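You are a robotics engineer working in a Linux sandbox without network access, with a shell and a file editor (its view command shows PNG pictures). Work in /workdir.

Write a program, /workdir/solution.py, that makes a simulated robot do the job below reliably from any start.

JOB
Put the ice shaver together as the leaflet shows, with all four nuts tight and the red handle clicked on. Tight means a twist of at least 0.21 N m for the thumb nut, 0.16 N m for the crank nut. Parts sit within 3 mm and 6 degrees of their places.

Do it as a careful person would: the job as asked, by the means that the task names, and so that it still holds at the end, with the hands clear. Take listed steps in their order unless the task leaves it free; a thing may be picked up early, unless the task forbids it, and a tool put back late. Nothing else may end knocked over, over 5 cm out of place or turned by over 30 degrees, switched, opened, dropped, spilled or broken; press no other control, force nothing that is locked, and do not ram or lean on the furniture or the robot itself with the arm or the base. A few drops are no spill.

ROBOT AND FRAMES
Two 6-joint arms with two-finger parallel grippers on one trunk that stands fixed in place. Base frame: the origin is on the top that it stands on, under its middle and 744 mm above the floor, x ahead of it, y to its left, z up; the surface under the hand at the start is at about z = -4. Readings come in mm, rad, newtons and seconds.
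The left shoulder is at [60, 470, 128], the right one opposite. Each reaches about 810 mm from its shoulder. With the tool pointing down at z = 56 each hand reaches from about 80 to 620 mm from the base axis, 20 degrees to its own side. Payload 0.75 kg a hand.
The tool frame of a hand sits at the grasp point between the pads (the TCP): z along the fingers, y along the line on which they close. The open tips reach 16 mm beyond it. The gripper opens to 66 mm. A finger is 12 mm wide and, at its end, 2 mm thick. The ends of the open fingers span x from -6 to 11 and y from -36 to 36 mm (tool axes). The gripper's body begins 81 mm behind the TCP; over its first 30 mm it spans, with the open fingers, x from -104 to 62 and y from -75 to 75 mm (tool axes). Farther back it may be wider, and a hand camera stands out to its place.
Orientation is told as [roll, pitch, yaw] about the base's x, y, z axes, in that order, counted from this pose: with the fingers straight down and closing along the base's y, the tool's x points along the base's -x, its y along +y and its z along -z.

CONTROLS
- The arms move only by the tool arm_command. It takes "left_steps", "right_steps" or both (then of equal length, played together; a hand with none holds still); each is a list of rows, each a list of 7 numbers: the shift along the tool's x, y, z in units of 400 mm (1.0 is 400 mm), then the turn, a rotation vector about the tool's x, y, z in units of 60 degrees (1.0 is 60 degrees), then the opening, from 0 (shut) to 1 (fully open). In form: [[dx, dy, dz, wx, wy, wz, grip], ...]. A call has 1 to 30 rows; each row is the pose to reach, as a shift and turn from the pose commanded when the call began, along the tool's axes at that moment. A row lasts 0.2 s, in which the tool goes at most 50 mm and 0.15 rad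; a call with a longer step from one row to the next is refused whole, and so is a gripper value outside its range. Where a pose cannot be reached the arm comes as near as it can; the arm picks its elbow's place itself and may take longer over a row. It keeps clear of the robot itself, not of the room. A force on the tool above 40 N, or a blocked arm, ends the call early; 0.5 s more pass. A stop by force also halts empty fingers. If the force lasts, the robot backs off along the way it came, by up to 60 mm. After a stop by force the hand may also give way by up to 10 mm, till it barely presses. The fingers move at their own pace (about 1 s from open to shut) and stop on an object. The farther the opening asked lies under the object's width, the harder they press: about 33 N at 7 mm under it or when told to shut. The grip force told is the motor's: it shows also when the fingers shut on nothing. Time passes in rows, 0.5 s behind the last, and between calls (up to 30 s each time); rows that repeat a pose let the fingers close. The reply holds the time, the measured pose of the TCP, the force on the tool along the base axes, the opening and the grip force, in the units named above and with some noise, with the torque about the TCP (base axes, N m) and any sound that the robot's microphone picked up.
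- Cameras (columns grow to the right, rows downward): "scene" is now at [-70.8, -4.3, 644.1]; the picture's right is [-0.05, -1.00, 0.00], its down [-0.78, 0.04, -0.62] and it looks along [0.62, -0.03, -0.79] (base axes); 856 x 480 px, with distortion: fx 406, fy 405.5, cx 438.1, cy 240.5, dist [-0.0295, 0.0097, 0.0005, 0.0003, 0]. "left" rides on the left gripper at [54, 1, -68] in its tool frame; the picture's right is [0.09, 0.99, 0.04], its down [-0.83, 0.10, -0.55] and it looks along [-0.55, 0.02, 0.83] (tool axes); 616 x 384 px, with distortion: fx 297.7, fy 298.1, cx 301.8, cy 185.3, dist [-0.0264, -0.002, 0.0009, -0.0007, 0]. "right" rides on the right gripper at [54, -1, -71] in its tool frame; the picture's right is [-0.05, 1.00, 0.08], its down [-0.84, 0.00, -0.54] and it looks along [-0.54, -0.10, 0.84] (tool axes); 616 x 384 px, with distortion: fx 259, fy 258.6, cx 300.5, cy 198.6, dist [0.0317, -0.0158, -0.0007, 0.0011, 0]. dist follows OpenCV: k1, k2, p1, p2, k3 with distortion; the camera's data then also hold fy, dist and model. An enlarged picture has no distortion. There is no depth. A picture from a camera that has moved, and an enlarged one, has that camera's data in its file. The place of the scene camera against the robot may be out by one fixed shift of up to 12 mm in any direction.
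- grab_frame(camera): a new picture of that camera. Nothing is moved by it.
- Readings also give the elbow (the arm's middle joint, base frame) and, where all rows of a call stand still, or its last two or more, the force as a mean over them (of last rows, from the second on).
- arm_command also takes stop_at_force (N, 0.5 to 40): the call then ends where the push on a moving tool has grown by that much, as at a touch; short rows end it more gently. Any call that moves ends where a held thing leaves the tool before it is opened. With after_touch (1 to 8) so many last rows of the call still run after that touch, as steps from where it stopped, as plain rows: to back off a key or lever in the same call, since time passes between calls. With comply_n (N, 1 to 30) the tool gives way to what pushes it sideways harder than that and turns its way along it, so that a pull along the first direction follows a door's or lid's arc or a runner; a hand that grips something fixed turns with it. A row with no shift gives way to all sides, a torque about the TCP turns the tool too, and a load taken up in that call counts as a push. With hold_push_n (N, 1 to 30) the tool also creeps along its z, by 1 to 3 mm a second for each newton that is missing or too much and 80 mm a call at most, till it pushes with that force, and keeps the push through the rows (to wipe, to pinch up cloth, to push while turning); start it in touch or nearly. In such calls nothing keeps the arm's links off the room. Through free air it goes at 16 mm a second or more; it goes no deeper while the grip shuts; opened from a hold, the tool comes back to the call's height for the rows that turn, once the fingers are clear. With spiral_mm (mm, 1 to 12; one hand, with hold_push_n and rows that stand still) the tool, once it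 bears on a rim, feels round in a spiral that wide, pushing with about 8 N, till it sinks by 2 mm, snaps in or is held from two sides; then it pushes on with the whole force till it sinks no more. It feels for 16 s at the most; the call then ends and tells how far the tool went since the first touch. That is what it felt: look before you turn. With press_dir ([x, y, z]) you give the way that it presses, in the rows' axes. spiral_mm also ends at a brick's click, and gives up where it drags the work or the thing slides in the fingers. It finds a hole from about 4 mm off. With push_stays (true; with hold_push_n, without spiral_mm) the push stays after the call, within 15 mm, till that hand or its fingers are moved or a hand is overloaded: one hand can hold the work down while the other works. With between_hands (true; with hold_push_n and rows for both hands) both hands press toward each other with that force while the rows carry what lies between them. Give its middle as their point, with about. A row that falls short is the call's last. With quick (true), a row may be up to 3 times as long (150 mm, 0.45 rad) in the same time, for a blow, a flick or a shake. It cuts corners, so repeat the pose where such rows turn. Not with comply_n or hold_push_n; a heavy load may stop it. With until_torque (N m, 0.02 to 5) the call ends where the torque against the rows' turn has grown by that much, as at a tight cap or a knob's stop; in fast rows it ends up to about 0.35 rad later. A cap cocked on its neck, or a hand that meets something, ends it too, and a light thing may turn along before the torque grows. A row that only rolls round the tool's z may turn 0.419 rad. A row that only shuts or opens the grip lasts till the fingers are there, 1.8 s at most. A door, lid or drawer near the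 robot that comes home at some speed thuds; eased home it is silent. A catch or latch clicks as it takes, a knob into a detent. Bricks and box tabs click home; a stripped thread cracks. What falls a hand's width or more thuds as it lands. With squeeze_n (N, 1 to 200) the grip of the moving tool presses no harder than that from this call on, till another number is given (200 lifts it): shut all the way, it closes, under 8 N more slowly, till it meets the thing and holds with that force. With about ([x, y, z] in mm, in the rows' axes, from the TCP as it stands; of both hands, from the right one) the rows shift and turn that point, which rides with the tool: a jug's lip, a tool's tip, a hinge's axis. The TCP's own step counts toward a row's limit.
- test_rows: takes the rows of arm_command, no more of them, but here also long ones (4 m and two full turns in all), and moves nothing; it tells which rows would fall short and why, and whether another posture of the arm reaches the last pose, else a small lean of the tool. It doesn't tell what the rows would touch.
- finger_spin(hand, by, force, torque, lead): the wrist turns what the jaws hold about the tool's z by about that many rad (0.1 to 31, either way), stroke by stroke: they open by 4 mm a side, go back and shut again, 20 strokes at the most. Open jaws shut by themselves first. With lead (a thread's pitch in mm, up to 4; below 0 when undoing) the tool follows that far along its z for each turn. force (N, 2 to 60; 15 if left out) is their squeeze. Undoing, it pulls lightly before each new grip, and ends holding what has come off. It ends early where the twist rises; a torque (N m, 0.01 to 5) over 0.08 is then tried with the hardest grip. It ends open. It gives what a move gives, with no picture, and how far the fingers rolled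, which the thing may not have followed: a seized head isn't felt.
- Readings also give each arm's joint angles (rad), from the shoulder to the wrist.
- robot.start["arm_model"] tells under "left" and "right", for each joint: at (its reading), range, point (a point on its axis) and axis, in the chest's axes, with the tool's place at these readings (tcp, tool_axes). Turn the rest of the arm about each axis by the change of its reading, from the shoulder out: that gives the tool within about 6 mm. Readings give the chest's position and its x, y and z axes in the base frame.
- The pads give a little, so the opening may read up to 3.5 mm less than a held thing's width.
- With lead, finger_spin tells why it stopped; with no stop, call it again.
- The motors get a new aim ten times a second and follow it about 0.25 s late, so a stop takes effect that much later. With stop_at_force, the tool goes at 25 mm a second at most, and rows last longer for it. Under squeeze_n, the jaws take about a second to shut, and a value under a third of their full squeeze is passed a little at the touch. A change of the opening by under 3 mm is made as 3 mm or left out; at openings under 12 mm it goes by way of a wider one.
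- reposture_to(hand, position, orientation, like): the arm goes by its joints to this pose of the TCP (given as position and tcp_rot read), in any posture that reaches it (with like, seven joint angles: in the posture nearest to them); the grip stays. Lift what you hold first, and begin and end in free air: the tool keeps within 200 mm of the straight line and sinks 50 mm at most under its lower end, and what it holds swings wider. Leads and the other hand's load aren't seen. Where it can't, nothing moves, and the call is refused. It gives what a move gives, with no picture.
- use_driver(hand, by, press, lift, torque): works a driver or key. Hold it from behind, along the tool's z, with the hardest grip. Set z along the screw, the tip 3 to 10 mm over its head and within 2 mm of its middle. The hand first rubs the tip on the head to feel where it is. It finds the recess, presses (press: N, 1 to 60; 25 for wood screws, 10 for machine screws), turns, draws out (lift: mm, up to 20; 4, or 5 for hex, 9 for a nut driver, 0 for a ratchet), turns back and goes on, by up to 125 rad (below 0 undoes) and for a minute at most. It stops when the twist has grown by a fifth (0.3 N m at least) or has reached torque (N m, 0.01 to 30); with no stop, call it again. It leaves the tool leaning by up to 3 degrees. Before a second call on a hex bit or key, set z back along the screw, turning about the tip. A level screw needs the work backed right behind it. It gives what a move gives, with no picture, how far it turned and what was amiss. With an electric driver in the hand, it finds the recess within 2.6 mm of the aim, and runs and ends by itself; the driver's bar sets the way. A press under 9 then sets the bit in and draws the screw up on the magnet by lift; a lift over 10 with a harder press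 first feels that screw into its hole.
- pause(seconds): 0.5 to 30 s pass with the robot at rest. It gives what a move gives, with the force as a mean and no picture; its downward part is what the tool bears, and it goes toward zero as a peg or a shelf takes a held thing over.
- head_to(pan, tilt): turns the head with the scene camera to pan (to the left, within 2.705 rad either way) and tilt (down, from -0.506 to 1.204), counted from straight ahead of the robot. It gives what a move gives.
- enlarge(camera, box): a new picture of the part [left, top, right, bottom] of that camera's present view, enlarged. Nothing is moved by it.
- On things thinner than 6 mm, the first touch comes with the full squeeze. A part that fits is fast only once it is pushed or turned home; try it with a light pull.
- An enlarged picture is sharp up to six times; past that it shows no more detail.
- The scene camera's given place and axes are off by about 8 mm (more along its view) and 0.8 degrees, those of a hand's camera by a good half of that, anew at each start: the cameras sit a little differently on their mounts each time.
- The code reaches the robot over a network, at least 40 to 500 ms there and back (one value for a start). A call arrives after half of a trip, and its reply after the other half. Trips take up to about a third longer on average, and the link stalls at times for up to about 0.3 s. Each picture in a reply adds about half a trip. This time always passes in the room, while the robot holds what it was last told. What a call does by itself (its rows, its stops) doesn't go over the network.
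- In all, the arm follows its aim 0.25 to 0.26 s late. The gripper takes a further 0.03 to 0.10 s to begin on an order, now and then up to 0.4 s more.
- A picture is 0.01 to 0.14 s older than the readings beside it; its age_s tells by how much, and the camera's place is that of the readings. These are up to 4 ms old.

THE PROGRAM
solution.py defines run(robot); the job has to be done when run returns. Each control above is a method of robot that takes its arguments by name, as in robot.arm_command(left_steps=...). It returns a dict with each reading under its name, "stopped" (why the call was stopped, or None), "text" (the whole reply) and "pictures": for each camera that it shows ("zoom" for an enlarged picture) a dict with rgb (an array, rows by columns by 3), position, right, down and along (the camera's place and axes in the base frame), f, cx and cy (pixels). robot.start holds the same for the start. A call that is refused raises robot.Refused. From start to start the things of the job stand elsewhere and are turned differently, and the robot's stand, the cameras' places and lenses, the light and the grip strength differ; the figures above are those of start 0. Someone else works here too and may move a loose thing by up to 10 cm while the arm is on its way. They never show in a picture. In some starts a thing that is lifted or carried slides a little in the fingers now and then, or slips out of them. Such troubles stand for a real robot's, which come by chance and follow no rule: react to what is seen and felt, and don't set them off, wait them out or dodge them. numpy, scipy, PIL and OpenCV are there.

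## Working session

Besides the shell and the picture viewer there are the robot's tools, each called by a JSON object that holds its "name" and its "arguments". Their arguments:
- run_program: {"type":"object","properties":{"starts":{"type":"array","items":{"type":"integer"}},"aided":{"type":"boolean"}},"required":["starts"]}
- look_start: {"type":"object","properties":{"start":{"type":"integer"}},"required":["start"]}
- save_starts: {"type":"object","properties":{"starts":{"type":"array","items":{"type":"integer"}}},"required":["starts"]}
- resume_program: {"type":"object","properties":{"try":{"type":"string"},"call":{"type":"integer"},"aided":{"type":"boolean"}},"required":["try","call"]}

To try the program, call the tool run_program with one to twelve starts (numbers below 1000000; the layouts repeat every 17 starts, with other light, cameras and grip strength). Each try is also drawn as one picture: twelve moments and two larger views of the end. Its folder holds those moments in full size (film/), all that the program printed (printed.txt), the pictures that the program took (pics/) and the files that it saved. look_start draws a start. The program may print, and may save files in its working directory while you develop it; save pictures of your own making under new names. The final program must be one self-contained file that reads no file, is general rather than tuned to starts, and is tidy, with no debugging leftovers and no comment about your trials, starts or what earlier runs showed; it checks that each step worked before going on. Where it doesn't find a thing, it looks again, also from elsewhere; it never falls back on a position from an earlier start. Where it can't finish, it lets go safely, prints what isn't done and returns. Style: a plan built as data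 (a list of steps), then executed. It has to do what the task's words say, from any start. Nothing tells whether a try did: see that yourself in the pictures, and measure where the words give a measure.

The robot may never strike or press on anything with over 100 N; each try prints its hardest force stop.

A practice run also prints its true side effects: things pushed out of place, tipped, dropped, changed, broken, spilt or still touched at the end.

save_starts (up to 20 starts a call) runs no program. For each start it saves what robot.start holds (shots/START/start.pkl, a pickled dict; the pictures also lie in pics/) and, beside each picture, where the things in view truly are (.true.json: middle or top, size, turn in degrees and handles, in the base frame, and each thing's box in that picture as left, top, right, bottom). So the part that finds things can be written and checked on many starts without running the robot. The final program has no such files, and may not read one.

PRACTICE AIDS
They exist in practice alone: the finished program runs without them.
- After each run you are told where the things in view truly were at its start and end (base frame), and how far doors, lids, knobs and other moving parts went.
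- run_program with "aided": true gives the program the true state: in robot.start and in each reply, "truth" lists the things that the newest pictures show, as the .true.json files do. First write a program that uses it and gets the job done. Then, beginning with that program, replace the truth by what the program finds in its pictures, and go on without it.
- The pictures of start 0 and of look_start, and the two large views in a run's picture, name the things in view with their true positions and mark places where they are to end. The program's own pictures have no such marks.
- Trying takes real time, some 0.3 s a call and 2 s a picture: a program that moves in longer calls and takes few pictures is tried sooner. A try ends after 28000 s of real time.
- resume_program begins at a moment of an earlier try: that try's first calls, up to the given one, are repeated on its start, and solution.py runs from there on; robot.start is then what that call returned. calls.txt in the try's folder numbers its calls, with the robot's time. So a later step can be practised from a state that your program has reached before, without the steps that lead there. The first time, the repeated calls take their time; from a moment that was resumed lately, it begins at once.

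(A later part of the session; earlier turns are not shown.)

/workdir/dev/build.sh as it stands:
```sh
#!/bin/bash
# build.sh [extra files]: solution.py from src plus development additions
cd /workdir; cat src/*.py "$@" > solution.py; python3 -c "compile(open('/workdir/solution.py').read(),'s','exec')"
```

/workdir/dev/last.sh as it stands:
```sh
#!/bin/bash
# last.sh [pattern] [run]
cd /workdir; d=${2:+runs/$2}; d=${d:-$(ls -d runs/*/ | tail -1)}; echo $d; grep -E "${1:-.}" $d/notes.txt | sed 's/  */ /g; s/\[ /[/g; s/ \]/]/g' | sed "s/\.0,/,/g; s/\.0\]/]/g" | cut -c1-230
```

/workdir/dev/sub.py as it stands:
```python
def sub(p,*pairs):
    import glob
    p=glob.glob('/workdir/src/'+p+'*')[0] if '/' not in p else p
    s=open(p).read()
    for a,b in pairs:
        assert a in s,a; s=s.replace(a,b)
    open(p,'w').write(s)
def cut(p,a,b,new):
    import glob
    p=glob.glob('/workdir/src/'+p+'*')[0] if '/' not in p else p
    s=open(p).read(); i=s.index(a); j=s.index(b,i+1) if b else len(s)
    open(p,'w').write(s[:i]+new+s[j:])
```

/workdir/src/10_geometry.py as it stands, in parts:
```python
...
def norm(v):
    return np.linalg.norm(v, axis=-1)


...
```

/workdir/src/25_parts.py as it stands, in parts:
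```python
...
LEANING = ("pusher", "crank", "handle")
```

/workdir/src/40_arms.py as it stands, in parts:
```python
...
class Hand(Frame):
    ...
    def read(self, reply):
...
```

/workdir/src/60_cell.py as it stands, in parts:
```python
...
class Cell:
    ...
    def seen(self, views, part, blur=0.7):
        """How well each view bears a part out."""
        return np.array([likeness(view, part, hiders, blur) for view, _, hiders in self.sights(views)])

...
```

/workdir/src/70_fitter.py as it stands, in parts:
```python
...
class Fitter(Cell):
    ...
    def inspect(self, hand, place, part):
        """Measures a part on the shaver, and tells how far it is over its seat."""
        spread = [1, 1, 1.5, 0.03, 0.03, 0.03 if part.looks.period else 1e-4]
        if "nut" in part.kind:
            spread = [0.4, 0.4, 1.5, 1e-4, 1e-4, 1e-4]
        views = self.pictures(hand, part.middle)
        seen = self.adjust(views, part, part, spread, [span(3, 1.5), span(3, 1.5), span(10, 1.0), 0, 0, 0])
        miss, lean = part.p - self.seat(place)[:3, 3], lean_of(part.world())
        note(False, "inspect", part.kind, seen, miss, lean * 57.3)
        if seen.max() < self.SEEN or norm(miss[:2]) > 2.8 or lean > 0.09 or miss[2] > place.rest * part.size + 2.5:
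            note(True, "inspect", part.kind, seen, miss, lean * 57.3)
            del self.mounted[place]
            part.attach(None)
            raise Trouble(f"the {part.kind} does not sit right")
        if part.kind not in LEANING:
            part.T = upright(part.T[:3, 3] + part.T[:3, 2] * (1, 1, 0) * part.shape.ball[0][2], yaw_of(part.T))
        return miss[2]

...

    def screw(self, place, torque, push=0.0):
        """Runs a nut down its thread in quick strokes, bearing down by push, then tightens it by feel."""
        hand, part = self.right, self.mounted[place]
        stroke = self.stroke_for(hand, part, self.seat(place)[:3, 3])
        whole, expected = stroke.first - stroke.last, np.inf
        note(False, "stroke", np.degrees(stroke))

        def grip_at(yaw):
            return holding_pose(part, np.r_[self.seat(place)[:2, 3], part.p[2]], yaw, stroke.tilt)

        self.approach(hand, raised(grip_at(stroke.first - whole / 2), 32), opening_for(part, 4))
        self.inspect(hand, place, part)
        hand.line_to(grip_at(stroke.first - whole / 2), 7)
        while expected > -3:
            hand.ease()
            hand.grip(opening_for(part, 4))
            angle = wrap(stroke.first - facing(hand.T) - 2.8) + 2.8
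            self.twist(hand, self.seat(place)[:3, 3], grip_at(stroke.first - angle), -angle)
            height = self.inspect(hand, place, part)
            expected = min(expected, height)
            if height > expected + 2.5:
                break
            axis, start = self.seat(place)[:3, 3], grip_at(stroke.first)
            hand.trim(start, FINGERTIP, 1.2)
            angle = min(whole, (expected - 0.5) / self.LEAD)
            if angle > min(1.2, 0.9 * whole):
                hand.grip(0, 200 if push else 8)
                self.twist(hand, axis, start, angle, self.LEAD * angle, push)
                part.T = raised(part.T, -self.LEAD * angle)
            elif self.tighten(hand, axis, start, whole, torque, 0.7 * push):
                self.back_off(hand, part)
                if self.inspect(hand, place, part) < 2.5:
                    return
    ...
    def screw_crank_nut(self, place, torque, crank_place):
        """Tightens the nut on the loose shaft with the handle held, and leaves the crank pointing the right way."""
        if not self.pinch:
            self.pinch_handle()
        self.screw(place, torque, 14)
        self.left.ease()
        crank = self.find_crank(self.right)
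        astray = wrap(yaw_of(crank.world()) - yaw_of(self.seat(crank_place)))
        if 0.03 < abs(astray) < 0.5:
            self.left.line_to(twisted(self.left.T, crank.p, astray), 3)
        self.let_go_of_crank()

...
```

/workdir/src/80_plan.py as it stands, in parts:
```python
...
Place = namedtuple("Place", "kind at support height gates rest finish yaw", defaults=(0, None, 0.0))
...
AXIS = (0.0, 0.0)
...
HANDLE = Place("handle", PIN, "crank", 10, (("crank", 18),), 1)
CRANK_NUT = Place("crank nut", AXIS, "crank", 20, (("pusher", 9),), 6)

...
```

```bash
cd /workdir; cat > /tmp/e.py <<'EOF'
exec(open('dev/sub.py').read())
sub('70',
('''    def screw(self, place, torque, push=0.0):
        """Runs a nut down its thread in quick strokes, bearing down by push, then tightens it by feel."""''',
'''    def screw(self, place, torque, push=0.0, margin=0.5):
        """Runs a nut down in quick strokes, bearing on it by push, to a margin over its seat; then tightens it by feel."""'''),
('while expected > -3:','while expected > margin - 4:'),
('(expected - 0.5) / self.LEAD','(expected - margin) / self.LEAD'),
('self.screw(place, torque, 14)','self.screw(place, torque, 14, -1.5)'),
('''        if seen.max() < self.SEEN or norm(miss[:2]) > 2.8 or lean > 0.09 or miss[2] > place.rest * part.size + 2.5:''',
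'''        play = 2 if place.support in LEANING else 1
        if (seen.max() < self.SEEN or norm(miss[:2]) > 2.8 * play or lean > 0.06 + 0.03 * play
                or miss[2] > place.rest * part.size + 2.5):'''))
sub('80',('Place("crank nut", AXIS, "crank", 20,','Place("crank nut", AXIS, "pusher", 104.4,'))
EOF
python3 /tmp/e.py; dev/build.sh exp/harness.py
```

```text
(no output)
```

{"name": "run_program", "arguments": {"starts": [0,4,7,15], "aided": true}}

```text
start 0: the program ran to its end; ended at 1822 s after 1507 calls; force stops 0; side effects: none; picture: runs/047_start0/film.png
truly, at the start (base frame, mm): shaver base middle [351.0, -42.0, 53.0], turned -94.0 degrees; steel ice cup middle [420.0, -330.0, 29.0], turned -54.0 degrees; shaver leg middle [450.0, 342.0, 43.0], turned 14.0 degrees; shaver leg middle [392.0, 310.0, 43.0], turned -58.0 degrees; shaver leg middle [320.0, 347.0, 43.0], turned -179.0 degrees; shaver deck middle [402.0, 197.0, 16.0], turned -52.0 degrees; grating disc middle [415.0, -221.0, 12.0], turned 89.0 degrees; ice chamber middle [277.0, 139.0, 34.0], turned 128.0 degrees; spiked pusher middle [416.0, -401.0, 62.0], turned 128.0 degrees; chamber head middle [341.0, -349.0, 14.0], turned 174.0 degrees; brass bush middle [358.0, -229.0, 15.0], turned 71.0 degrees; crank arm middle [304.0, -253.0, 24.0], turned -98.0 degrees; thumb nut middle [271.0, -331.0, 11.0], turned -20.0 degrees; thumb nut middle [266.0, 274.0, 11.0], turned -10.0 degrees; thumb nut middle [281.0, 225.0, 11.0], turned 10.0 degrees; crank nut middle [264.0, 319.0, 11.0], turned -90.0 degrees
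truly, at the end (base frame, mm): shaver base middle [352.0, -41.0, 53.0], turned -94.0 degrees; steel ice cup middle [353.0, -40.0, 37.0], turned -5.0 degrees; shaver leg middle [312.0, -101.0, 50.0], turned -97.0 degrees; shaver leg middle [320.0, 24.0, 50.0], turned -81.0 degrees; shaver leg middle [424.0, -46.0, 50.0], turned 68.0 degrees; shaver deck middle [370.0, -43.0, 102.0], turned -94.0 degrees; grating disc middle [353.0, -41.0, 105.0], turned 118.0 degrees; ice chamber middle [353.0, -41.0, 131.0], turned 112.0 degrees; spiked pusher middle [354.0, -41.0, 160.0], turned 170.0 degrees; chamber head middle [354.0, -41.0, 165.0], turned -156.0 degrees; brass bush middle [358.0, -229.0, 15.0], turned 71.0 degrees; crank arm middle [304.0, -253.0, 24.0], turned -98.0 degrees; thumb nut middle [312.0, -101.0, 104.0], turned -53.0 degrees; thumb nut middle [320.0, 23.0, 104.0], turned -56.0 degrees; thumb nut middle [423.0, -45.0, 104.0], turned -88.0 degrees; crank nut middle [264.0, 319.0, 11.0], turned -90.0 degrees
put leg 2 over its rod: the left arm stopped: stopped in row 4 (left hand): the held thing left the tool; the commanded pose is now the measured one
put thumb nut 1 onto its rod: the thumb nut is not where it was
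tighten thumb nut 2: the thumb nut cannot be turned
put the bush into the head: the bush is out of reach
put the bush into the head: the bush is out of reach
put the bush into the head: the bush is out of reach
put the bush into the head: the bush is out of reach
put the bush into the head: the bush is out of reach
put the bush into the head: the bush is out of reach
Not done: put the bush into the head; press the bush home; put the crank onto the shaft; put the crank nut onto the shaft; put the handle onto the crank; click the handle on; tighten the crank nut; take the hands clear and look the shaver over

start 4: the program ran to its end; ended at 2219 s after 1800 calls; force stops 0; side effects: none; picture: runs/047_start4/film.png
truly, at the start (base frame, mm): shaver base middle [313.0, -34.0, 53.0], turned -104.0 degrees; steel ice cup middle [251.0, 128.0, 30.0], turned 135.0 degrees; shaver leg middle [389.0, 313.0, 43.0], turned 30.0 degrees; shaver leg middle [338.0, 304.0, 43.0], turned -31.0 degrees; shaver leg middle [283.0, 326.0, 43.0], turned 3.0 degrees; shaver deck middle [361.0, 181.0, 17.0], turned 97.0 degrees; grating disc middle [410.0, -254.0, 13.0], turned 12.0 degrees; ice chamber middle [373.0, -350.0, 34.0], turned -173.0 degrees; spiked pusher middle [348.0, -427.0, 61.0], turned -163.0 degrees; chamber head middle [304.0, -333.0, 16.0], turned -40.0 degrees; brass bush middle [337.0, -235.0, 16.0], turned 58.0 degrees; crank arm middle [272.0, -244.0, 25.0], turned -104.0 degrees; thumb nut middle [231.0, 328.0, 12.0], turned 5.0 degrees; thumb nut middle [224.0, 277.0, 12.0], turned 140.0 degrees; thumb nut middle [234.0, -330.0, 12.0], turned 87.0 degrees; crank nut middle [235.0, 222.0, 12.0], turned -159.0 degrees
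truly, at the end (base frame, mm): shaver base middle [313.0, -35.0, 53.0], turned -104.0 degrees; steel ice cup middle [313.0, -35.0, 37.0], turned 122.0 degrees; shaver leg middle [265.0, -85.0, 50.0], turned -51.0 degrees; shaver leg middle [293.0, 31.0, 50.0], turned -100.0 degrees; shaver deck middle [309.0, -18.0, 100.0], turned 16.0 degrees; grating disc middle [314.0, -35.0, 103.0], turned 42.0 degrees; ice chamber middle [314.0, -35.0, 128.0], turned -144.0 degrees; spiked pusher middle [314.0, -35.0, 157.0], turned -116.0 degrees; chamber head middle [314.0, -35.0, 161.0], turned -10.0 degrees; brass bush middle [314.0, -35.0, 170.0], turned 73.0 degrees; crank arm middle [290.0, -11.0, 195.0], turned 134.0 degrees; thumb nut middle [293.0, 31.0, 104.0], turned -167.0 degrees; thumb nut middle [265.0, -85.0, 102.0], turned -115.0 degrees; crank nut middle [459.0, 207.0, 8.0], turned -120.0 degrees; crank handle middle [226.0, -391.0, 25.0], turned 33.0 degrees; napkin middle [301.0, 497.0, 17.0], its own corners [[302.0, 478.0, -2.0], [337.0, 402.0, 9.0], [312.0, 388.0, -2.0], [201.0, 589.0, -2.0]], 31% lying open
put leg 2 over its rod: the right arm stopped: stopped in row 11 (right hand): the arm was blocked (upper arm on something outside); the commanded pose is now the measured one
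put leg 2 over its rod: the right arm stopped: stopped in row 11 (right hand): the arm was blocked; the commanded pose is now the measured one
put leg 3 over its rod: the right arm stopped: stopped in row 11 (right hand): the arm was blocked; the commanded pose is now the measured one
put leg 3 over its rod: the right arm stopped: stopped in row 9 (right hand): the arm was blocked (upper arm on something outside); the commanded pose is now the measured one
put the deck onto the legs: the right arm stopped: stopped in row 10 (right hand): the arm was blocked (upper arm on something outside); the commanded pose is now the measured one
put the deck onto the legs: the right arm stopped: stopped in row 10 (right hand): the arm was blocked; the commanded pose is now the measured one
put thumb nut 1 onto its rod: the crank nut is not where it was
put thumb nut 1 onto its rod: the right arm stopped: stopped in row 9 (right hand): the arm was blocked (upper arm on something outside); the commanded pose is now the measured one
put thumb nut 2 onto its rod: the right arm stopped: stopped in row 10 (right hand): the arm was blocked (upper arm on something outside); the commanded pose is now the measured one
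put thumb nut 2 onto its rod: the right arm stopped: stopped in row 10 (right hand): the arm was blocked (upper arm on something outside); the commanded pose is now the measured one
put the crank nut onto the shaft: no crank nut is in sight
put the crank nut onto the shaft: no crank nut is in sight
put the crank nut onto the shaft: no crank nut is in sight
put the crank nut onto the shaft: no crank nut is in sight
put the crank nut onto the shaft: no crank nut is in sight
put the crank nut onto the shaft: no crank nut is in sight
Not done: put the crank nut onto the shaft; put the handle onto the crank; click the handle on; tighten the crank nut; take the hands clear and look the shaver over

start 7: the program ran to its end; ended at 854 s after 591 calls; force stops 0; side effects: none; picture: runs/047_start7/film.png
truly, at the start (base frame, mm): shaver base middle [381.0, -116.0, 58.0], turned -87.0 degrees; steel ice cup middle [439.0, -365.0, 31.0], turned -121.0 degrees; shaver leg middle [484.0, 248.0, 46.0], turned 137.0 degrees; shaver leg middle [422.0, 259.0, 46.0], turned 46.0 degrees; shaver leg middle [361.0, 294.0, 46.0], turned 57.0 degrees; shaver deck middle [435.0, 109.0, 17.0], turned 88.0 degrees; grating disc middle [458.0, -285.0, 12.0], turned -42.0 degrees; ice chamber middle [304.0, 48.0, 36.0], turned 178.0 degrees; spiked pusher middle [430.0, -474.0, 67.0], turned -129.0 degrees; chamber head middle [363.0, -410.0, 15.0], turned -99.0 degrees; brass bush middle [375.0, -280.0, 15.0], turned -24.0 degrees; crank arm middle [303.0, -301.0, 26.0], turned -95.0 degrees; thumb nut middle [301.0, 277.0, 11.0], turned -52.0 degrees; thumb nut middle [285.0, 201.0, 11.0], turned 94.0 degrees; thumb nut middle [302.0, 141.0, 11.0], turned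 -110.0 degrees; crank nut middle [273.0, -410.0, 11.0], turned -52.0 degrees
truly, at the end (base frame, mm): shaver base middle [381.0, -116.0, 58.0], turned -87.0 degrees; steel ice cup middle [383.0, -115.0, 40.0], turned -136.0 degrees; shaver leg middle [344.0, -188.0, 55.0], turned 23.0 degrees; shaver leg middle [338.0, -49.0, 55.0], turned -52.0 degrees; shaver leg middle [461.0, -112.0, 55.0], turned -48.0 degrees; shaver deck middle [372.0, -133.0, 112.0], turned 153.0 degrees; grating disc middle [458.0, -285.0, 12.0], turned -42.0 degrees; ice chamber middle [304.0, 48.0, 36.0], turned 178.0 degrees; spiked pusher middle [430.0, -474.0, 67.0], turned -129.0 degrees; chamber head middle [363.0, -410.0, 15.0], turned -99.0 degrees; brass bush middle [375.0, -280.0, 15.0], turned -24.0 degrees; crank arm middle [303.0, -301.0, 26.0], turned -95.0 degrees; thumb nut middle [301.0, 277.0, 11.0], turned -52.0 degrees; thumb nut middle [285.0, 201.0, 11.0], turned 94.0 degrees; thumb nut middle [80.0, -37.0, 2.0], turned -79.0 degrees; crank nut middle [273.0, -410.0, 11.0], turned -52.0 degrees
put thumb nut 1 onto its rod: the thumb nut is not where it was
put thumb nut 1 onto its rod: the right arm stopped: out of reach
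put thumb nut 1 onto its rod: the right arm stopped: out of reach
put thumb nut 1 onto its rod: the right arm stopped: out of reach
put thumb nut 1 onto its rod: the right arm stopped: out of reach
put thumb nut 1 onto its rod: the right arm stopped: out of reach
Not done: put thumb nut 1 onto its rod; tighten thumb nut 1; put thumb nut 2 onto its rod; tighten thumb nut 2; put thumb nut 3 onto its rod; tighten thumb nut 3; put the grating disc into the deck; put the chamber onto the disc; put the pusher into the chamber; put the head onto the chamber; put the bush into the head; press the bush home; put the crank onto the shaft; put the crank nut onto the shaft; put the handle onto the crank; click the handle on; tighten the crank nut; take the hands clear and look the shaver over

start 15: the program ran to its end; ended at 332 s after 211 calls; force stops 6, the hardest at 48 N; side effects: none; picture: runs/047_start15/film.png
truly, at the start (base frame, mm): shaver base middle [280.0, -139.0, 56.0], turned -82.0 degrees; steel ice cup middle [334.0, -409.0, 31.0], turned -1.0 degrees; shaver leg middle [410.0, 240.0, 45.0], turned -177.0 degrees; shaver leg middle [350.0, 250.0, 45.0], turned -28.0 degrees; shaver leg middle [297.0, 251.0, 45.0], turned 79.0 degrees; shaver deck middle [354.0, 115.0, 18.0], turned -93.0 degrees; grating disc middle [341.0, -323.0, 13.0], turned -84.0 degrees; ice chamber middle [220.0, 82.0, 36.0], turned -106.0 degrees; spiked pusher middle [333.0, -502.0, 65.0], turned -53.0 degrees; chamber head middle [260.0, -395.0, 16.0], turned -147.0 degrees; brass bush middle [259.0, -328.0, 16.0], turned -69.0 degrees; crank arm middle [205.0, -329.0, 26.0], turned -90.0 degrees; thumb nut middle [232.0, 254.0, 12.0], turned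 -107.0 degrees; thumb nut middle [222.0, 213.0, 12.0], turned 6.0 degrees; thumb nut middle [230.0, 169.0, 12.0], turned -8.0 degrees; crank nut middle [214.0, -433.0, 12.0], turned 59.0 degrees
truly, at the end (base frame, mm): shaver base middle [280.0, -139.0, 56.0], turned -82.0 degrees; steel ice cup middle [334.0, -409.0, 31.0], turned -1.0 degrees; shaver leg middle [410.0, 240.0, 45.0], turned -177.0 degrees; shaver leg middle [350.0, 250.0, 45.0], turned -28.0 degrees; shaver leg middle [297.0, 251.0, 45.0], turned 79.0 degrees; shaver deck middle [354.0, 115.0, 18.0], turned -93.0 degrees; grating disc middle [341.0, -323.0, 13.0], turned -84.0 degrees; ice chamber middle [220.0, 82.0, 36.0], turned -106.0 degrees; spiked pusher middle [333.0, -502.0, 65.0], turned -53.0 degrees; chamber head middle [260.0, -395.0, 16.0], turned -147.0 degrees; brass bush middle [259.0, -328.0, 16.0], turned -69.0 degrees; crank arm middle [205.0, -329.0, 26.0], turned -90.0 degrees; thumb nut middle [232.0, 254.0, 12.0], turned -107.0 degrees; thumb nut middle [222.0, 213.0, 12.0], turned 6.0 degrees; thumb nut middle [230.0, 169.0, 12.0], turned -8.0 degrees; crank nut middle [214.0, -433.0, 12.0], turned 59.0 degrees
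find the parts: the right arm stopped: stopped in row 15 (right hand): the force on the tool passed its limit at 40 N (the readings are from after the stop); the commanded pose is now the measured one
find the parts: the right arm stopped: stopped in row 15 (right hand): the force on the tool passed its limit at 44 N (the readings are from after the stop); the commanded pose is now the measured one
find the parts: the right arm stopped: stopped in row 15 (right hand): the force on the tool passed its limit at 48 N (the readings are from after the stop); the commanded pose is now the measured one
find the parts: the right arm stopped: stopped in row 4 (right hand): the force on the tool passed its limit at 40 N (the readings are from after the stop); the commanded pose is now the measured one
find the parts: the right arm stopped: stopped in row 15 (right hand): the force on the tool passed its limit at 46 N (the readings are from after the stop); the commanded pose is now the measured one
find the parts: the right arm stopped: stopped in row 4 (right hand): the force on the tool passed its limit at 40 N (the readings are from after the stop); the commanded pose is now the measured one
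Not done: find the parts; put the cup into the base; put leg 1 over its rod; put leg 2 over its rod; put leg 3 over its rod; put the deck onto the legs; put thumb nut 1 onto its rod; tighten thumb nut 1; put thumb nut 2 onto its rod; tighten thumb nut 2; put thumb nut 3 onto its rod; tighten thumb nut 3; put the grating disc into the deck; put the chamber onto the disc; put the pusher into the chamber; put the head onto the chamber; put the bush into the head; press the bush home; put the crank onto the shaft; put the crank nut onto the shaft; put the handle onto the crank; click the handle on; tighten the crank nut; take the hands clear and look the shaver over
```

```bash
cd /workdir; for d in $(ls runs | tail -4); do dev/last.sh 'TROUBLE|CRASH|^[^ *]|File' $d | head -20; grep STATE runs/$d/notes.txt | tail -1; done
```

```text
runs/047_start0
* [222] TROUBLE put leg 2 over its rod the left arm stopped: stopped in row 4 (left hand): the held thing left the tool; the commanded pose is now the measured one ['mount', 'fetch', 'pick', 'lift', 'go', 'follow', 'send', 'send']
* [461] TROUBLE put thumb nut 1 onto its rod the thumb nut is not where it was ['mount', 'fetch', 'pick', 'look_at'] None
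* [795] TROUBLE tighten thumb nut 2 the thumb nut cannot be turned ['screw', 'stroke_for'] None
* [1387] TROUBLE put the bush into the head the bush is out of reach ['mount', 'fetch'] None
* [1412] TROUBLE put the bush into the head the bush is out of reach ['mount', 'fetch'] None
* [1433] TROUBLE put the bush into the head the bush is out of reach ['mount', 'fetch'] None
* [1454] TROUBLE put the bush into the head the bush is out of reach ['mount', 'fetch'] None
* [1475] TROUBLE put the bush into the head the bush is out of reach ['mount', 'fetch'] None
* [1496] TROUBLE put the bush into the head the bush is out of reach ['mount', 'fetch'] None
  [1507] === STATE let go safely t 1820.6 cpu 321
runs/047_start15
* [39] TROUBLE find the parts the right arm stopped: stopped in row 15 (right hand): the force on the tool passed its limit at 40 N (the readings are from after the stop); the commanded pose is now the measured one ['get_bearings'
* [88] TROUBLE find the parts the right arm stopped: stopped in row 15 (right hand): the force on the tool passed its limit at 44 N (the readings are from after the stop); the commanded pose is now the measured one ['get_bearings'
* [137] TROUBLE find the parts the right arm stopped: stopped in row 15 (right hand): the force on the tool passed its limit at 48 N (the readings are from after the stop); the commanded pose is now the measured one ['get_bearings
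* [143] TROUBLE find the parts the right arm stopped: stopped in row 4 (right hand): the force on the tool passed its limit at 40 N (the readings are from after the stop); the commanded pose is now the measured one ['recover', 'cl
* [191] TROUBLE find the parts the right arm stopped: stopped in row 15 (right hand): the force on the tool passed its limit at 46 N (the readings are from after the stop); the commanded pose is now the measured one ['get_bearings
* [197] TROUBLE find the parts the right arm stopped: stopped in row 4 (right hand): the force on the tool passed its limit at 40 N (the readings are from after the stop); the commanded pose is now the measured one ['recover', 'cl
  [211] === STATE let go safely t 329.4 cpu 226
runs/047_start4
* [195] TROUBLE put leg 2 over its rod the right arm stopped: stopped in row 11 (right hand): the arm was blocked (upper arm on something outside); the commanded pose is now the measured one ['mount', 'insert', 'watch', 'travel', 
* [217] TROUBLE put leg 2 over its rod the right arm stopped: stopped in row 11 (right hand): the arm was blocked; the commanded pose is now the measured one ['mount', 'insert', 'watch', 'travel', 'go', 'follow', 'send', 'send'] N
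* [318] TROUBLE put leg 3 over its rod the right arm stopped: stopped in row 11 (right hand): the arm was blocked; the commanded pose is now the measured one ['mount', 'insert', 'watch', 'travel', 'go', 'follow', 'send', 'send'] N
* [340] TROUBLE put leg 3 over its rod the right arm stopped: stopped in row 9 (right hand): the arm was blocked (upper arm on something outside); the commanded pose is now the measured one ['mount', 'insert', 'watch', 'travel', '
* [446] TROUBLE put the deck onto the legs the right arm stopped: stopped in row 10 (right hand): the arm was blocked (upper arm on something outside); the commanded pose is now the measured one ['mount', 'insert', 'watch', 'trave
* [468] TROUBLE put the deck onto the legs the right arm stopped: stopped in row 10 (right hand): the arm was blocked; the commanded pose is now the measured one ['mount', 'insert', 'watch', 'travel', 'go', 'follow', 'send', 'send
* [570] TROUBLE put thumb nut 1 onto its rod the crank nut is not where it was ['mount', 'fetch', 'pick', 'look_in_hand', 'adjust', 'expect_near'] None
* [587] TROUBLE put thumb nut 1 onto its rod the right arm stopped: stopped in row 9 (right hand): the arm was blocked (upper arm on something outside); the commanded pose is now the measured one ['mount', 'insert', 'watch', 'trav
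* [820] TROUBLE put thumb nut 2 onto its rod the right arm stopped: stopped in row 10 (right hand): the arm was blocked (upper arm on something outside); the commanded pose is now the measured one ['mount', 'insert', 'watch', 'tra
* [842] TROUBLE put thumb nut 2 onto its rod the right arm stopped: stopped in row 10 (right hand): the arm was blocked (upper arm on something outside); the commanded pose is now the measured one ['mount', 'insert', 'watch', 'tra
* [1729] TROUBLE put the crank nut onto the shaft no crank nut is in sight ['mount', 'fetch'] None
* [1745] TROUBLE put the crank nut onto the shaft no crank nut is in sight ['mount', 'fetch'] None
* [1756] TROUBLE put the crank nut onto the shaft no crank nut is in sight ['mount', 'fetch'] None
* [1767] TROUBLE put the crank nut onto the shaft no crank nut is in sight ['mount', 'fetch'] None
* [1778] TROUBLE put the crank nut onto the shaft no crank nut is in sight ['mount', 'fetch'] None
* [1789] TROUBLE put the crank nut onto the shaft no crank nut is in sight ['mount', 'fetch'] None
  [1800] === STATE let go safely t 2216.2 cpu 307
runs/047_start7
* [438] TROUBLE put thumb nut 1 onto its rod the thumb nut is not where it was ['mount', 'fetch', 'pick', 'look_at'] None
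* [462] TROUBLE put thumb nut 1 onto its rod the right arm stopped: out of reach ['mount', 'fetch', 'pick', 'line_to', 'go', 'follow', 'send', 'send'] None
* [490] TROUBLE put thumb nut 1 onto its rod the right arm stopped: out of reach ['mount', 'fetch', 'pick', 'line_to', 'go', 'follow', 'send', 'send'] None
* [518] TROUBLE put thumb nut 1 onto its rod the right arm stopped: out of reach ['mount', 'fetch', 'pick', 'line_to', 'go', 'follow', 'send', 'send'] None
* [546] TROUBLE put thumb nut 1 onto its rod the right arm stopped: out of reach ['mount', 'fetch', 'pick', 'line_to', 'go', 'follow', 'send', 'send'] None
* [574] TROUBLE put thumb nut 1 onto its rod the right arm stopped: out of reach ['mount', 'fetch', 'pick', 'line_to', 'go', 'follow', 'send', 'send'] None
  [591] === STATE let go safely t 850.8 cpu 145
```

```bash
cd /workdir; for s in 0 4 7 15; do d=runs/047_start$s; ls $d/pics | wc -l; ls -l --time-style=full-iso $d/state*.pkl | awk '{print $7,$9}' | sort | sed -n '1p;$p'; done; head -5 runs/047_start0/calls.txt | cut -c1-200; awk '{print $2}' runs/047_start4/calls.txt | sort | uniq -c | sort -rn | head; ls runs/047_start0 | grep -v '^o\|state'; dev/last.sh . 047_start15 | head -40; head -30 runs/047_start15/moves.txt | cut -c1-220
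```

```text
1210
21:27:33.134225463 runs/047_start0/state60.pkl
22:21:27.086970737 runs/047_start0/state1507.pkl
1278
21:27:46.518086378 runs/047_start4/state59.pkl
22:38:29.994381047 runs/047_start4/state1800.pkl
494
21:27:42.598225809 runs/047_start7/state60.pkl
21:43:43.482260928 runs/047_start7/state591.pkl
230
21:27:08.306224555 runs/047_start15/state39.pkl
21:34:25.603518401 runs/047_start15/state211.pkl
1 3.3 s arm_command
2 4.3 s arm_command
3 5.9 s arm_command
4 6.1 s grab_frame
5 7.4 s arm_command
      1 997.4
      1 997.1
      1 996.8
      1 996.7
      1 992.0
      1 990.9
      1 990.0
      1 99.0
      1 989.1
      1 984.4
calls.txt
film
film.png
moves.txt
notes.txt
pics
printed.txt
solution.py
truth.txt
runs/047_start15
 [8] camera right [np.float64(0.93), np.float64(0.28), np.float64(0.27)] [-0.71 3.74 5.49 -0. -0. -0.01]
 [17] camera left [np.float64(0.94), np.float64(0.94), np.float64(0.51)] [1.15 1.04 -1.82 -0.01 -0. -0.01]
 [28] found head 0.72 [266.93 -396.84 4.07]
 [28] found deck 0.7 [345.67 124.4 2.83]
 [28] found disc 0.61 [350.6 -324.3 4.59]
 [28] found chamber 0.57 [227.69 90.38 1.34]
 [28] found leg 0.74 [305.32 262.6 5.26]
 [28] found leg 0.73 [359.58 261.45 4.62]
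 [28] found leg 0.72 [420.7 251.33 4.4]
 [28] found pusher 0.65 [341.8 -507.01 6.1]
 [28] found bush 0.64 [266.56 -328.5 2.93]
 [28] found crank 0.61 [211.23 -292.11 9.95]
 [28] found cup 0.6 [340.11 -409.29 5.56]
 [28] found thumb nut 0.6 [234.73 177.24 9.97]
 [28] found thumb nut 0.6 [237.76 263.81 8.34]
 [28] found crank nut 0.59 [214.2 -426.96 15.07]
 [28] found thumb nut 0.59 [227.32 222.77 8.28]
* [28] found handle 0.47 [220.98 -495.5 6.2]
 [31] localise right 0.28 0.74 [-3.35 1.39 -5.69 -1.68 1.28 1.35]
 [34] localise right 0.08 0.71 [1.76 -1.65 0.5 -0.43 -0.22 -0.03]
* [37] localise right 0.13 0.15 [-4.26 0.79 1.69 0.13 0.43 0.25]
* [39] !! arm_command ['stops so far: 1, the hardest at 40 N', 'stopped in row 15 (right hand): the force on the tool passed its limit at 40 N (the readings are from after the stop); the commanded pose is now the measured one']
 [39] === STATE trouble t 76.6 cpu 62
* [39] TROUBLE find the parts the right arm stopped: stopped in row 15 (right hand): the force on the tool passed its limit at 40 N (the readings are from after the stop); the commanded pose is now the measured one ['get_bearings'
* [40] !! arm_command ['stops so far: 1, the hardest at 40 N']
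* [41] !! arm_command ['stops so far: 1, the hardest at 40 N']
* [42] !! arm_command ['stops so far: 1, the hardest at 40 N']
* [43] !! arm_command ['stops so far: 1, the hardest at 40 N']
* [44] !! arm_command ['stops so far: 1, the hardest at 40 N']
* [45] !! arm_command ['stops so far: 1, the hardest at 40 N']
 [54] shaver [np.float64(0.82), np.float64(0.82), np.float64(0.82)] [-0. 0. 0. -0. -0. -0.]
* [55] !! arm_command ['stops so far: 1, the hardest at 40 N']
* [57] !! arm_command ['stops so far: 1, the hardest at 40 N']
* [59] !! arm_command ['stops so far: 1, the hardest at 40 N']
 [60] camera right [np.float64(0.51), np.float64(0.5), np.float64(0.93)] [-0.69 3.74 5.5 -0. -0. -0.01]
* [61] !! arm_command ['stops so far: 1, the hardest at 40 N']
* [63] !! arm_command ['stops so far: 1, the hardest at 40 N']
* [65] !! arm_command ['stops so far: 1, the hardest at 40 N']
 [66] camera left [np.float64(0.95), np.float64(0.52), np.float64(0.94)] [1.17 1.02 -2.02 -0.01 -0. -0.01]
1 right 7 tip [ 237.4 -470.4  323.1] q [ 0.   -0.31  1.47 -0.    1.99 -0.01] lag [ -4. -10.   8.  -0.   2.   1.] F [4.7 2.  5.6] [ 0.02 -0.1  -0.05] 65.9 t 2.1 follow
2 right 5 tip [ 236.8 -470.6  242.1] q [-0.   -0.39  1.8  -0.    1.73 -0.01] lag [-1. -7.  9.  2. -5. 12.] F [ 4.8 -0.1  4.6] [-0.08  0.07  0.06] 65.9 t 3.8 follow
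3 right 1 tip [ 236.9 -470.5  241. ] q [-0.   -0.39  1.81  0.    1.72 -0.  ] lag [-2. -1.  3.  2.  3.  6.] F [ 2.6 -1.5  2.9] [0.06 0.02 0.07] 12.2 t 5.5 grip
5 right 1 tip [ 237.  -469.7  241. ] q [-0.   -0.39  1.81  0.    1.72  0.  ] lag [-3. -2.  3. -1.  3.  5.] F [2.5 1.6 3.9] [-0.08  0.11  0.09] 38.1 t 7.0 grip
7 right 1 tip [ 236.8 -469.   241. ] q [-0.   -0.39  1.81  0.01  1.72  0.  ] lag [-2. -1.  3. -5.  3.  5.] F [-0.1  0.1  0. ] [-0.1  -0.02 -0.05] 65.9 t 8.9 grip
9 left 4 tip [271.7  26.5 243.2] q [-1.12  0.81  0.35 -0.    2.   -1.11] lag [ -1. -13.  -8.   0.   5.  -0.] F [  7.4 -13.9   6.2] [ 0.09 -0.03  0.05] 65.9 t 11.0 follow
11 left 22 tip [236.6 469.8 241.6] q [-0.   -0.39  1.81 -0.    1.73  0.  ] lag [ 4. -6.  8. -1. -4.  1.] F [ 3.  -1.3  3.4] [0.07 0.11 0.11] 65.9 t 16.8 follow
12 left 1 tip [236.3 470.1 241.1] q [ 0.   -0.39  1.81 -0.    1.72  0.01] lag [ 0. -3.  4.  1. -1. -3.] F [ 2.3 -1.1  2.4] [ 0.05 -0.07  0.05] 12.2 t 18.3 grip
14 left 1 tip [236.3 470.  241.1] q [ 0.   -0.39  1.81 -0.    1.72  0.01] lag [ 1. -3.  4.  1. -1. -3.] F [ 1.8 -1.6  2.2] [ 0.07 -0.08  0.08] 38.5 t 19.8 grip
16 left 1 tip [236.3 469.8 241.1] q [ 0.   -0.39  1.81 -0.01  1.72  0.01] lag [-1. -3.  4.  3. -1. -4.] F [ 2.  -1.   1.4] [ 0.04 -0.09  0.06] 65.9 t 21.4 grip
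29 right 5 tip [ 240.1 -355.8  239.6] q [ 0.56 -0.27  1.74 -0.01  1.68  0.56] lag [ -2.   6. -15.   3.   2.  -2.] F [-3.9 -3.6 -4.5] [-0.01  0.14  0.12] 65.9 t 57.6 follow
30 right 2 tip [ 239.8 -355.2  204.5] q [ 0.56 -0.28  1.86 -0.    1.56  0.55] lag [-9. -6. 10.  3. -2. -1.] F [3.5 4.2 3. ] [-0.12  0.03 -0.11] 65.9 t 58.7 follow
32 right 12 tip [ 264.7 -395.9  208.7] q [ 0.38 -0.29  1.87 -0.03  1.55 -0.74] lag [-6. -2.  4. -1.  2. -5.] F [4.6 3.6 3.6] [ 0.02  0.09 -0.1 ] 65.9 t 62.6 follow
33 right 3 tip [ 265.2 -395.8  164.2] q [ 0.38 -0.27  2.   -0.03  1.4  -0.74] lag [-6.  4. 10.  3. -3. -6.] F [0.5 0.8 3.7] [-0.09  0.02 -0.04] 65.9 t 63.9 follow
36 right 24 tip [  32.6 -492.6  164.4] q [-2.75 -0.83  2.29  0.01  1.89 -2.97] lag [-2. -3.  8.  4. -2.  1.] F [-1.4 -2.1  3.5] [ 0.05  0.11 -0.07] 65.9 t 70.9 follow
38 right 2 tip [  32.9 -492.2  195.8] q [-2.77 -0.82  2.18  0.01  1.98 -2.98] lag [ 13.   6. -11.   2.   2.  18.] F [ 1.9  2.6 -5.9] [0.01 0.11 0.11] 65.9 t 72.8 follow
39 right 42 tip [  53.3 -585.5  202. ] q [-1.57 -0.63  2.09 -0.05  1.73 -1.95] lag [0. 0. 0. 0. 0. 0.] F [ 2.3 -2.6  1.9] [ 0.01 -0.05 -0.1 ] 65.9 t 76.6 follow
40 right 1 tip [  53.3 -585.5  202. ] q [-1.57 -0.63  2.09 -0.05  1.73 -1.95] lag [0. 0. 0. 0. 0. 0.] F [ 2.7 -1.6  0.5] [-0.01 -0.05 -0.1 ] 65.9 t 77.5 ease
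41 left 1 tip [235.8 469.8 240.8] q [ 0.   -0.39  1.81 -0.    1.73  0.01] lag [-1. -3. -0.  1. -3. -2.] F [-1.7 -0.8 -1.8] [ 0.05 -0.04  0.05] 65.9 t 78.4 ease
42 right 2 tip [  51.9 -584.7  241.7] q [-1.58 -0.6   1.94 -0.05  1.85 -1.96] lag [  5.   2. -13.  -1.   2.  10.] F [ 2.   2.8 -5. ] [-0.11 -0.06 -0.01] 65.9 t 79.5 follow
43 right 2 tip [  50.4 -586.1  251.8] q [-1.58 -0.61  1.91 -0.05  1.87 -1.96] lag [18. -3. -9. -1.  1. 19.] F [-2.   1.7 -6.2] [-0.11 -0.09  0.08] 65.9 t 80.6 take_aim
44 right 2 tip [  51.6 -586.5  248.4] q [-1.58 -0.6   1.92 -0.05  1.86 -1.97] lag [10.  3. 10. -2. -3. 14.] F [2.2 2.  5.2] [-0.28  0.03 -0.07] 65.9 t 81.7 take_aim
45 right 11 tip [ 237.6 -471.4  242.7] q [ 0.03 -0.41  1.84 -0.04  1.71  0.01] lag [13.  1. -8.  2. -4. 13.] F [-4.  -1.5 -5.2] [-0.1   0.14  0.07] 65.9 t 84.6 follow
55 right 1 tip [ 238.9 -470.6  242.6] q [ 0.03 -0.4   1.83 -0.03  1.71  0.02] lag [12. -3. -6. -1. -2.  8.] F [-3.6 -1.6 -4. ] [-0.08  0.13  0.01] 12.6 t 92.0 grip
57 right 1 tip [ 239.1 -470.2  242.2] q [ 0.04 -0.4   1.83 -0.04  1.71  0.02] lag [ 8. -5. -6.  1. -1.  2.] F [-4.2 -2.3 -5. ] [0.1  0.04 0.11] 37.7 t 93.4 grip
59 right 1 tip [ 239.4 -470.1  242.2] q [ 0.04 -0.4   1.84 -0.04  1.7   0.02] lag [ 7. -3. -7.  1.  1.  1.] F [-0.6 -0.2 -3. ] [-0.08  0.05 -0.01] 65.5 t 95.0 grip
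61 left 1 tip [235.8 469.4 240.8] q [ 0.   -0.39  1.81 -0.01  1.73  0.01] lag [-1. -3. -0.  3. -3. -2.] F [-1.5 -1.1 -1.3] [0.09 0.13 0.04] 11.8 t 97.0 grip
63 left 1 tip [235.8 469.3 240.9] q [ 0.01 -0.39  1.81 -0.01  1.73  0.01] lag [-3. -3.  0.  5. -4. -3.] F [-0.4 -0.6 -1.2] [0.05 0.11 0.05] 37.7 t 98.6 grip
65 left 1 tip [236.1 470.  240.8] q [ 0.01 -0.39  1.81 -0.    1.73  0.01] lag [-2. -4.  0.  1. -3. -3.] F [-0.4  1.  -0.9] [-0.11  0.13 -0.03] 65.9 t 100.1 grip
78 right 5 tip [ 249.1 -351.8  242.7] q [ 0.59 -0.25  1.73 -0.04  1.66  0.57] lag [ 7.  3. -7.  1. -7.  4.] F [-3.9 -4.1 -4. ] [-0.05  0.07  0.07] 65.5 t 136.1 follow
```

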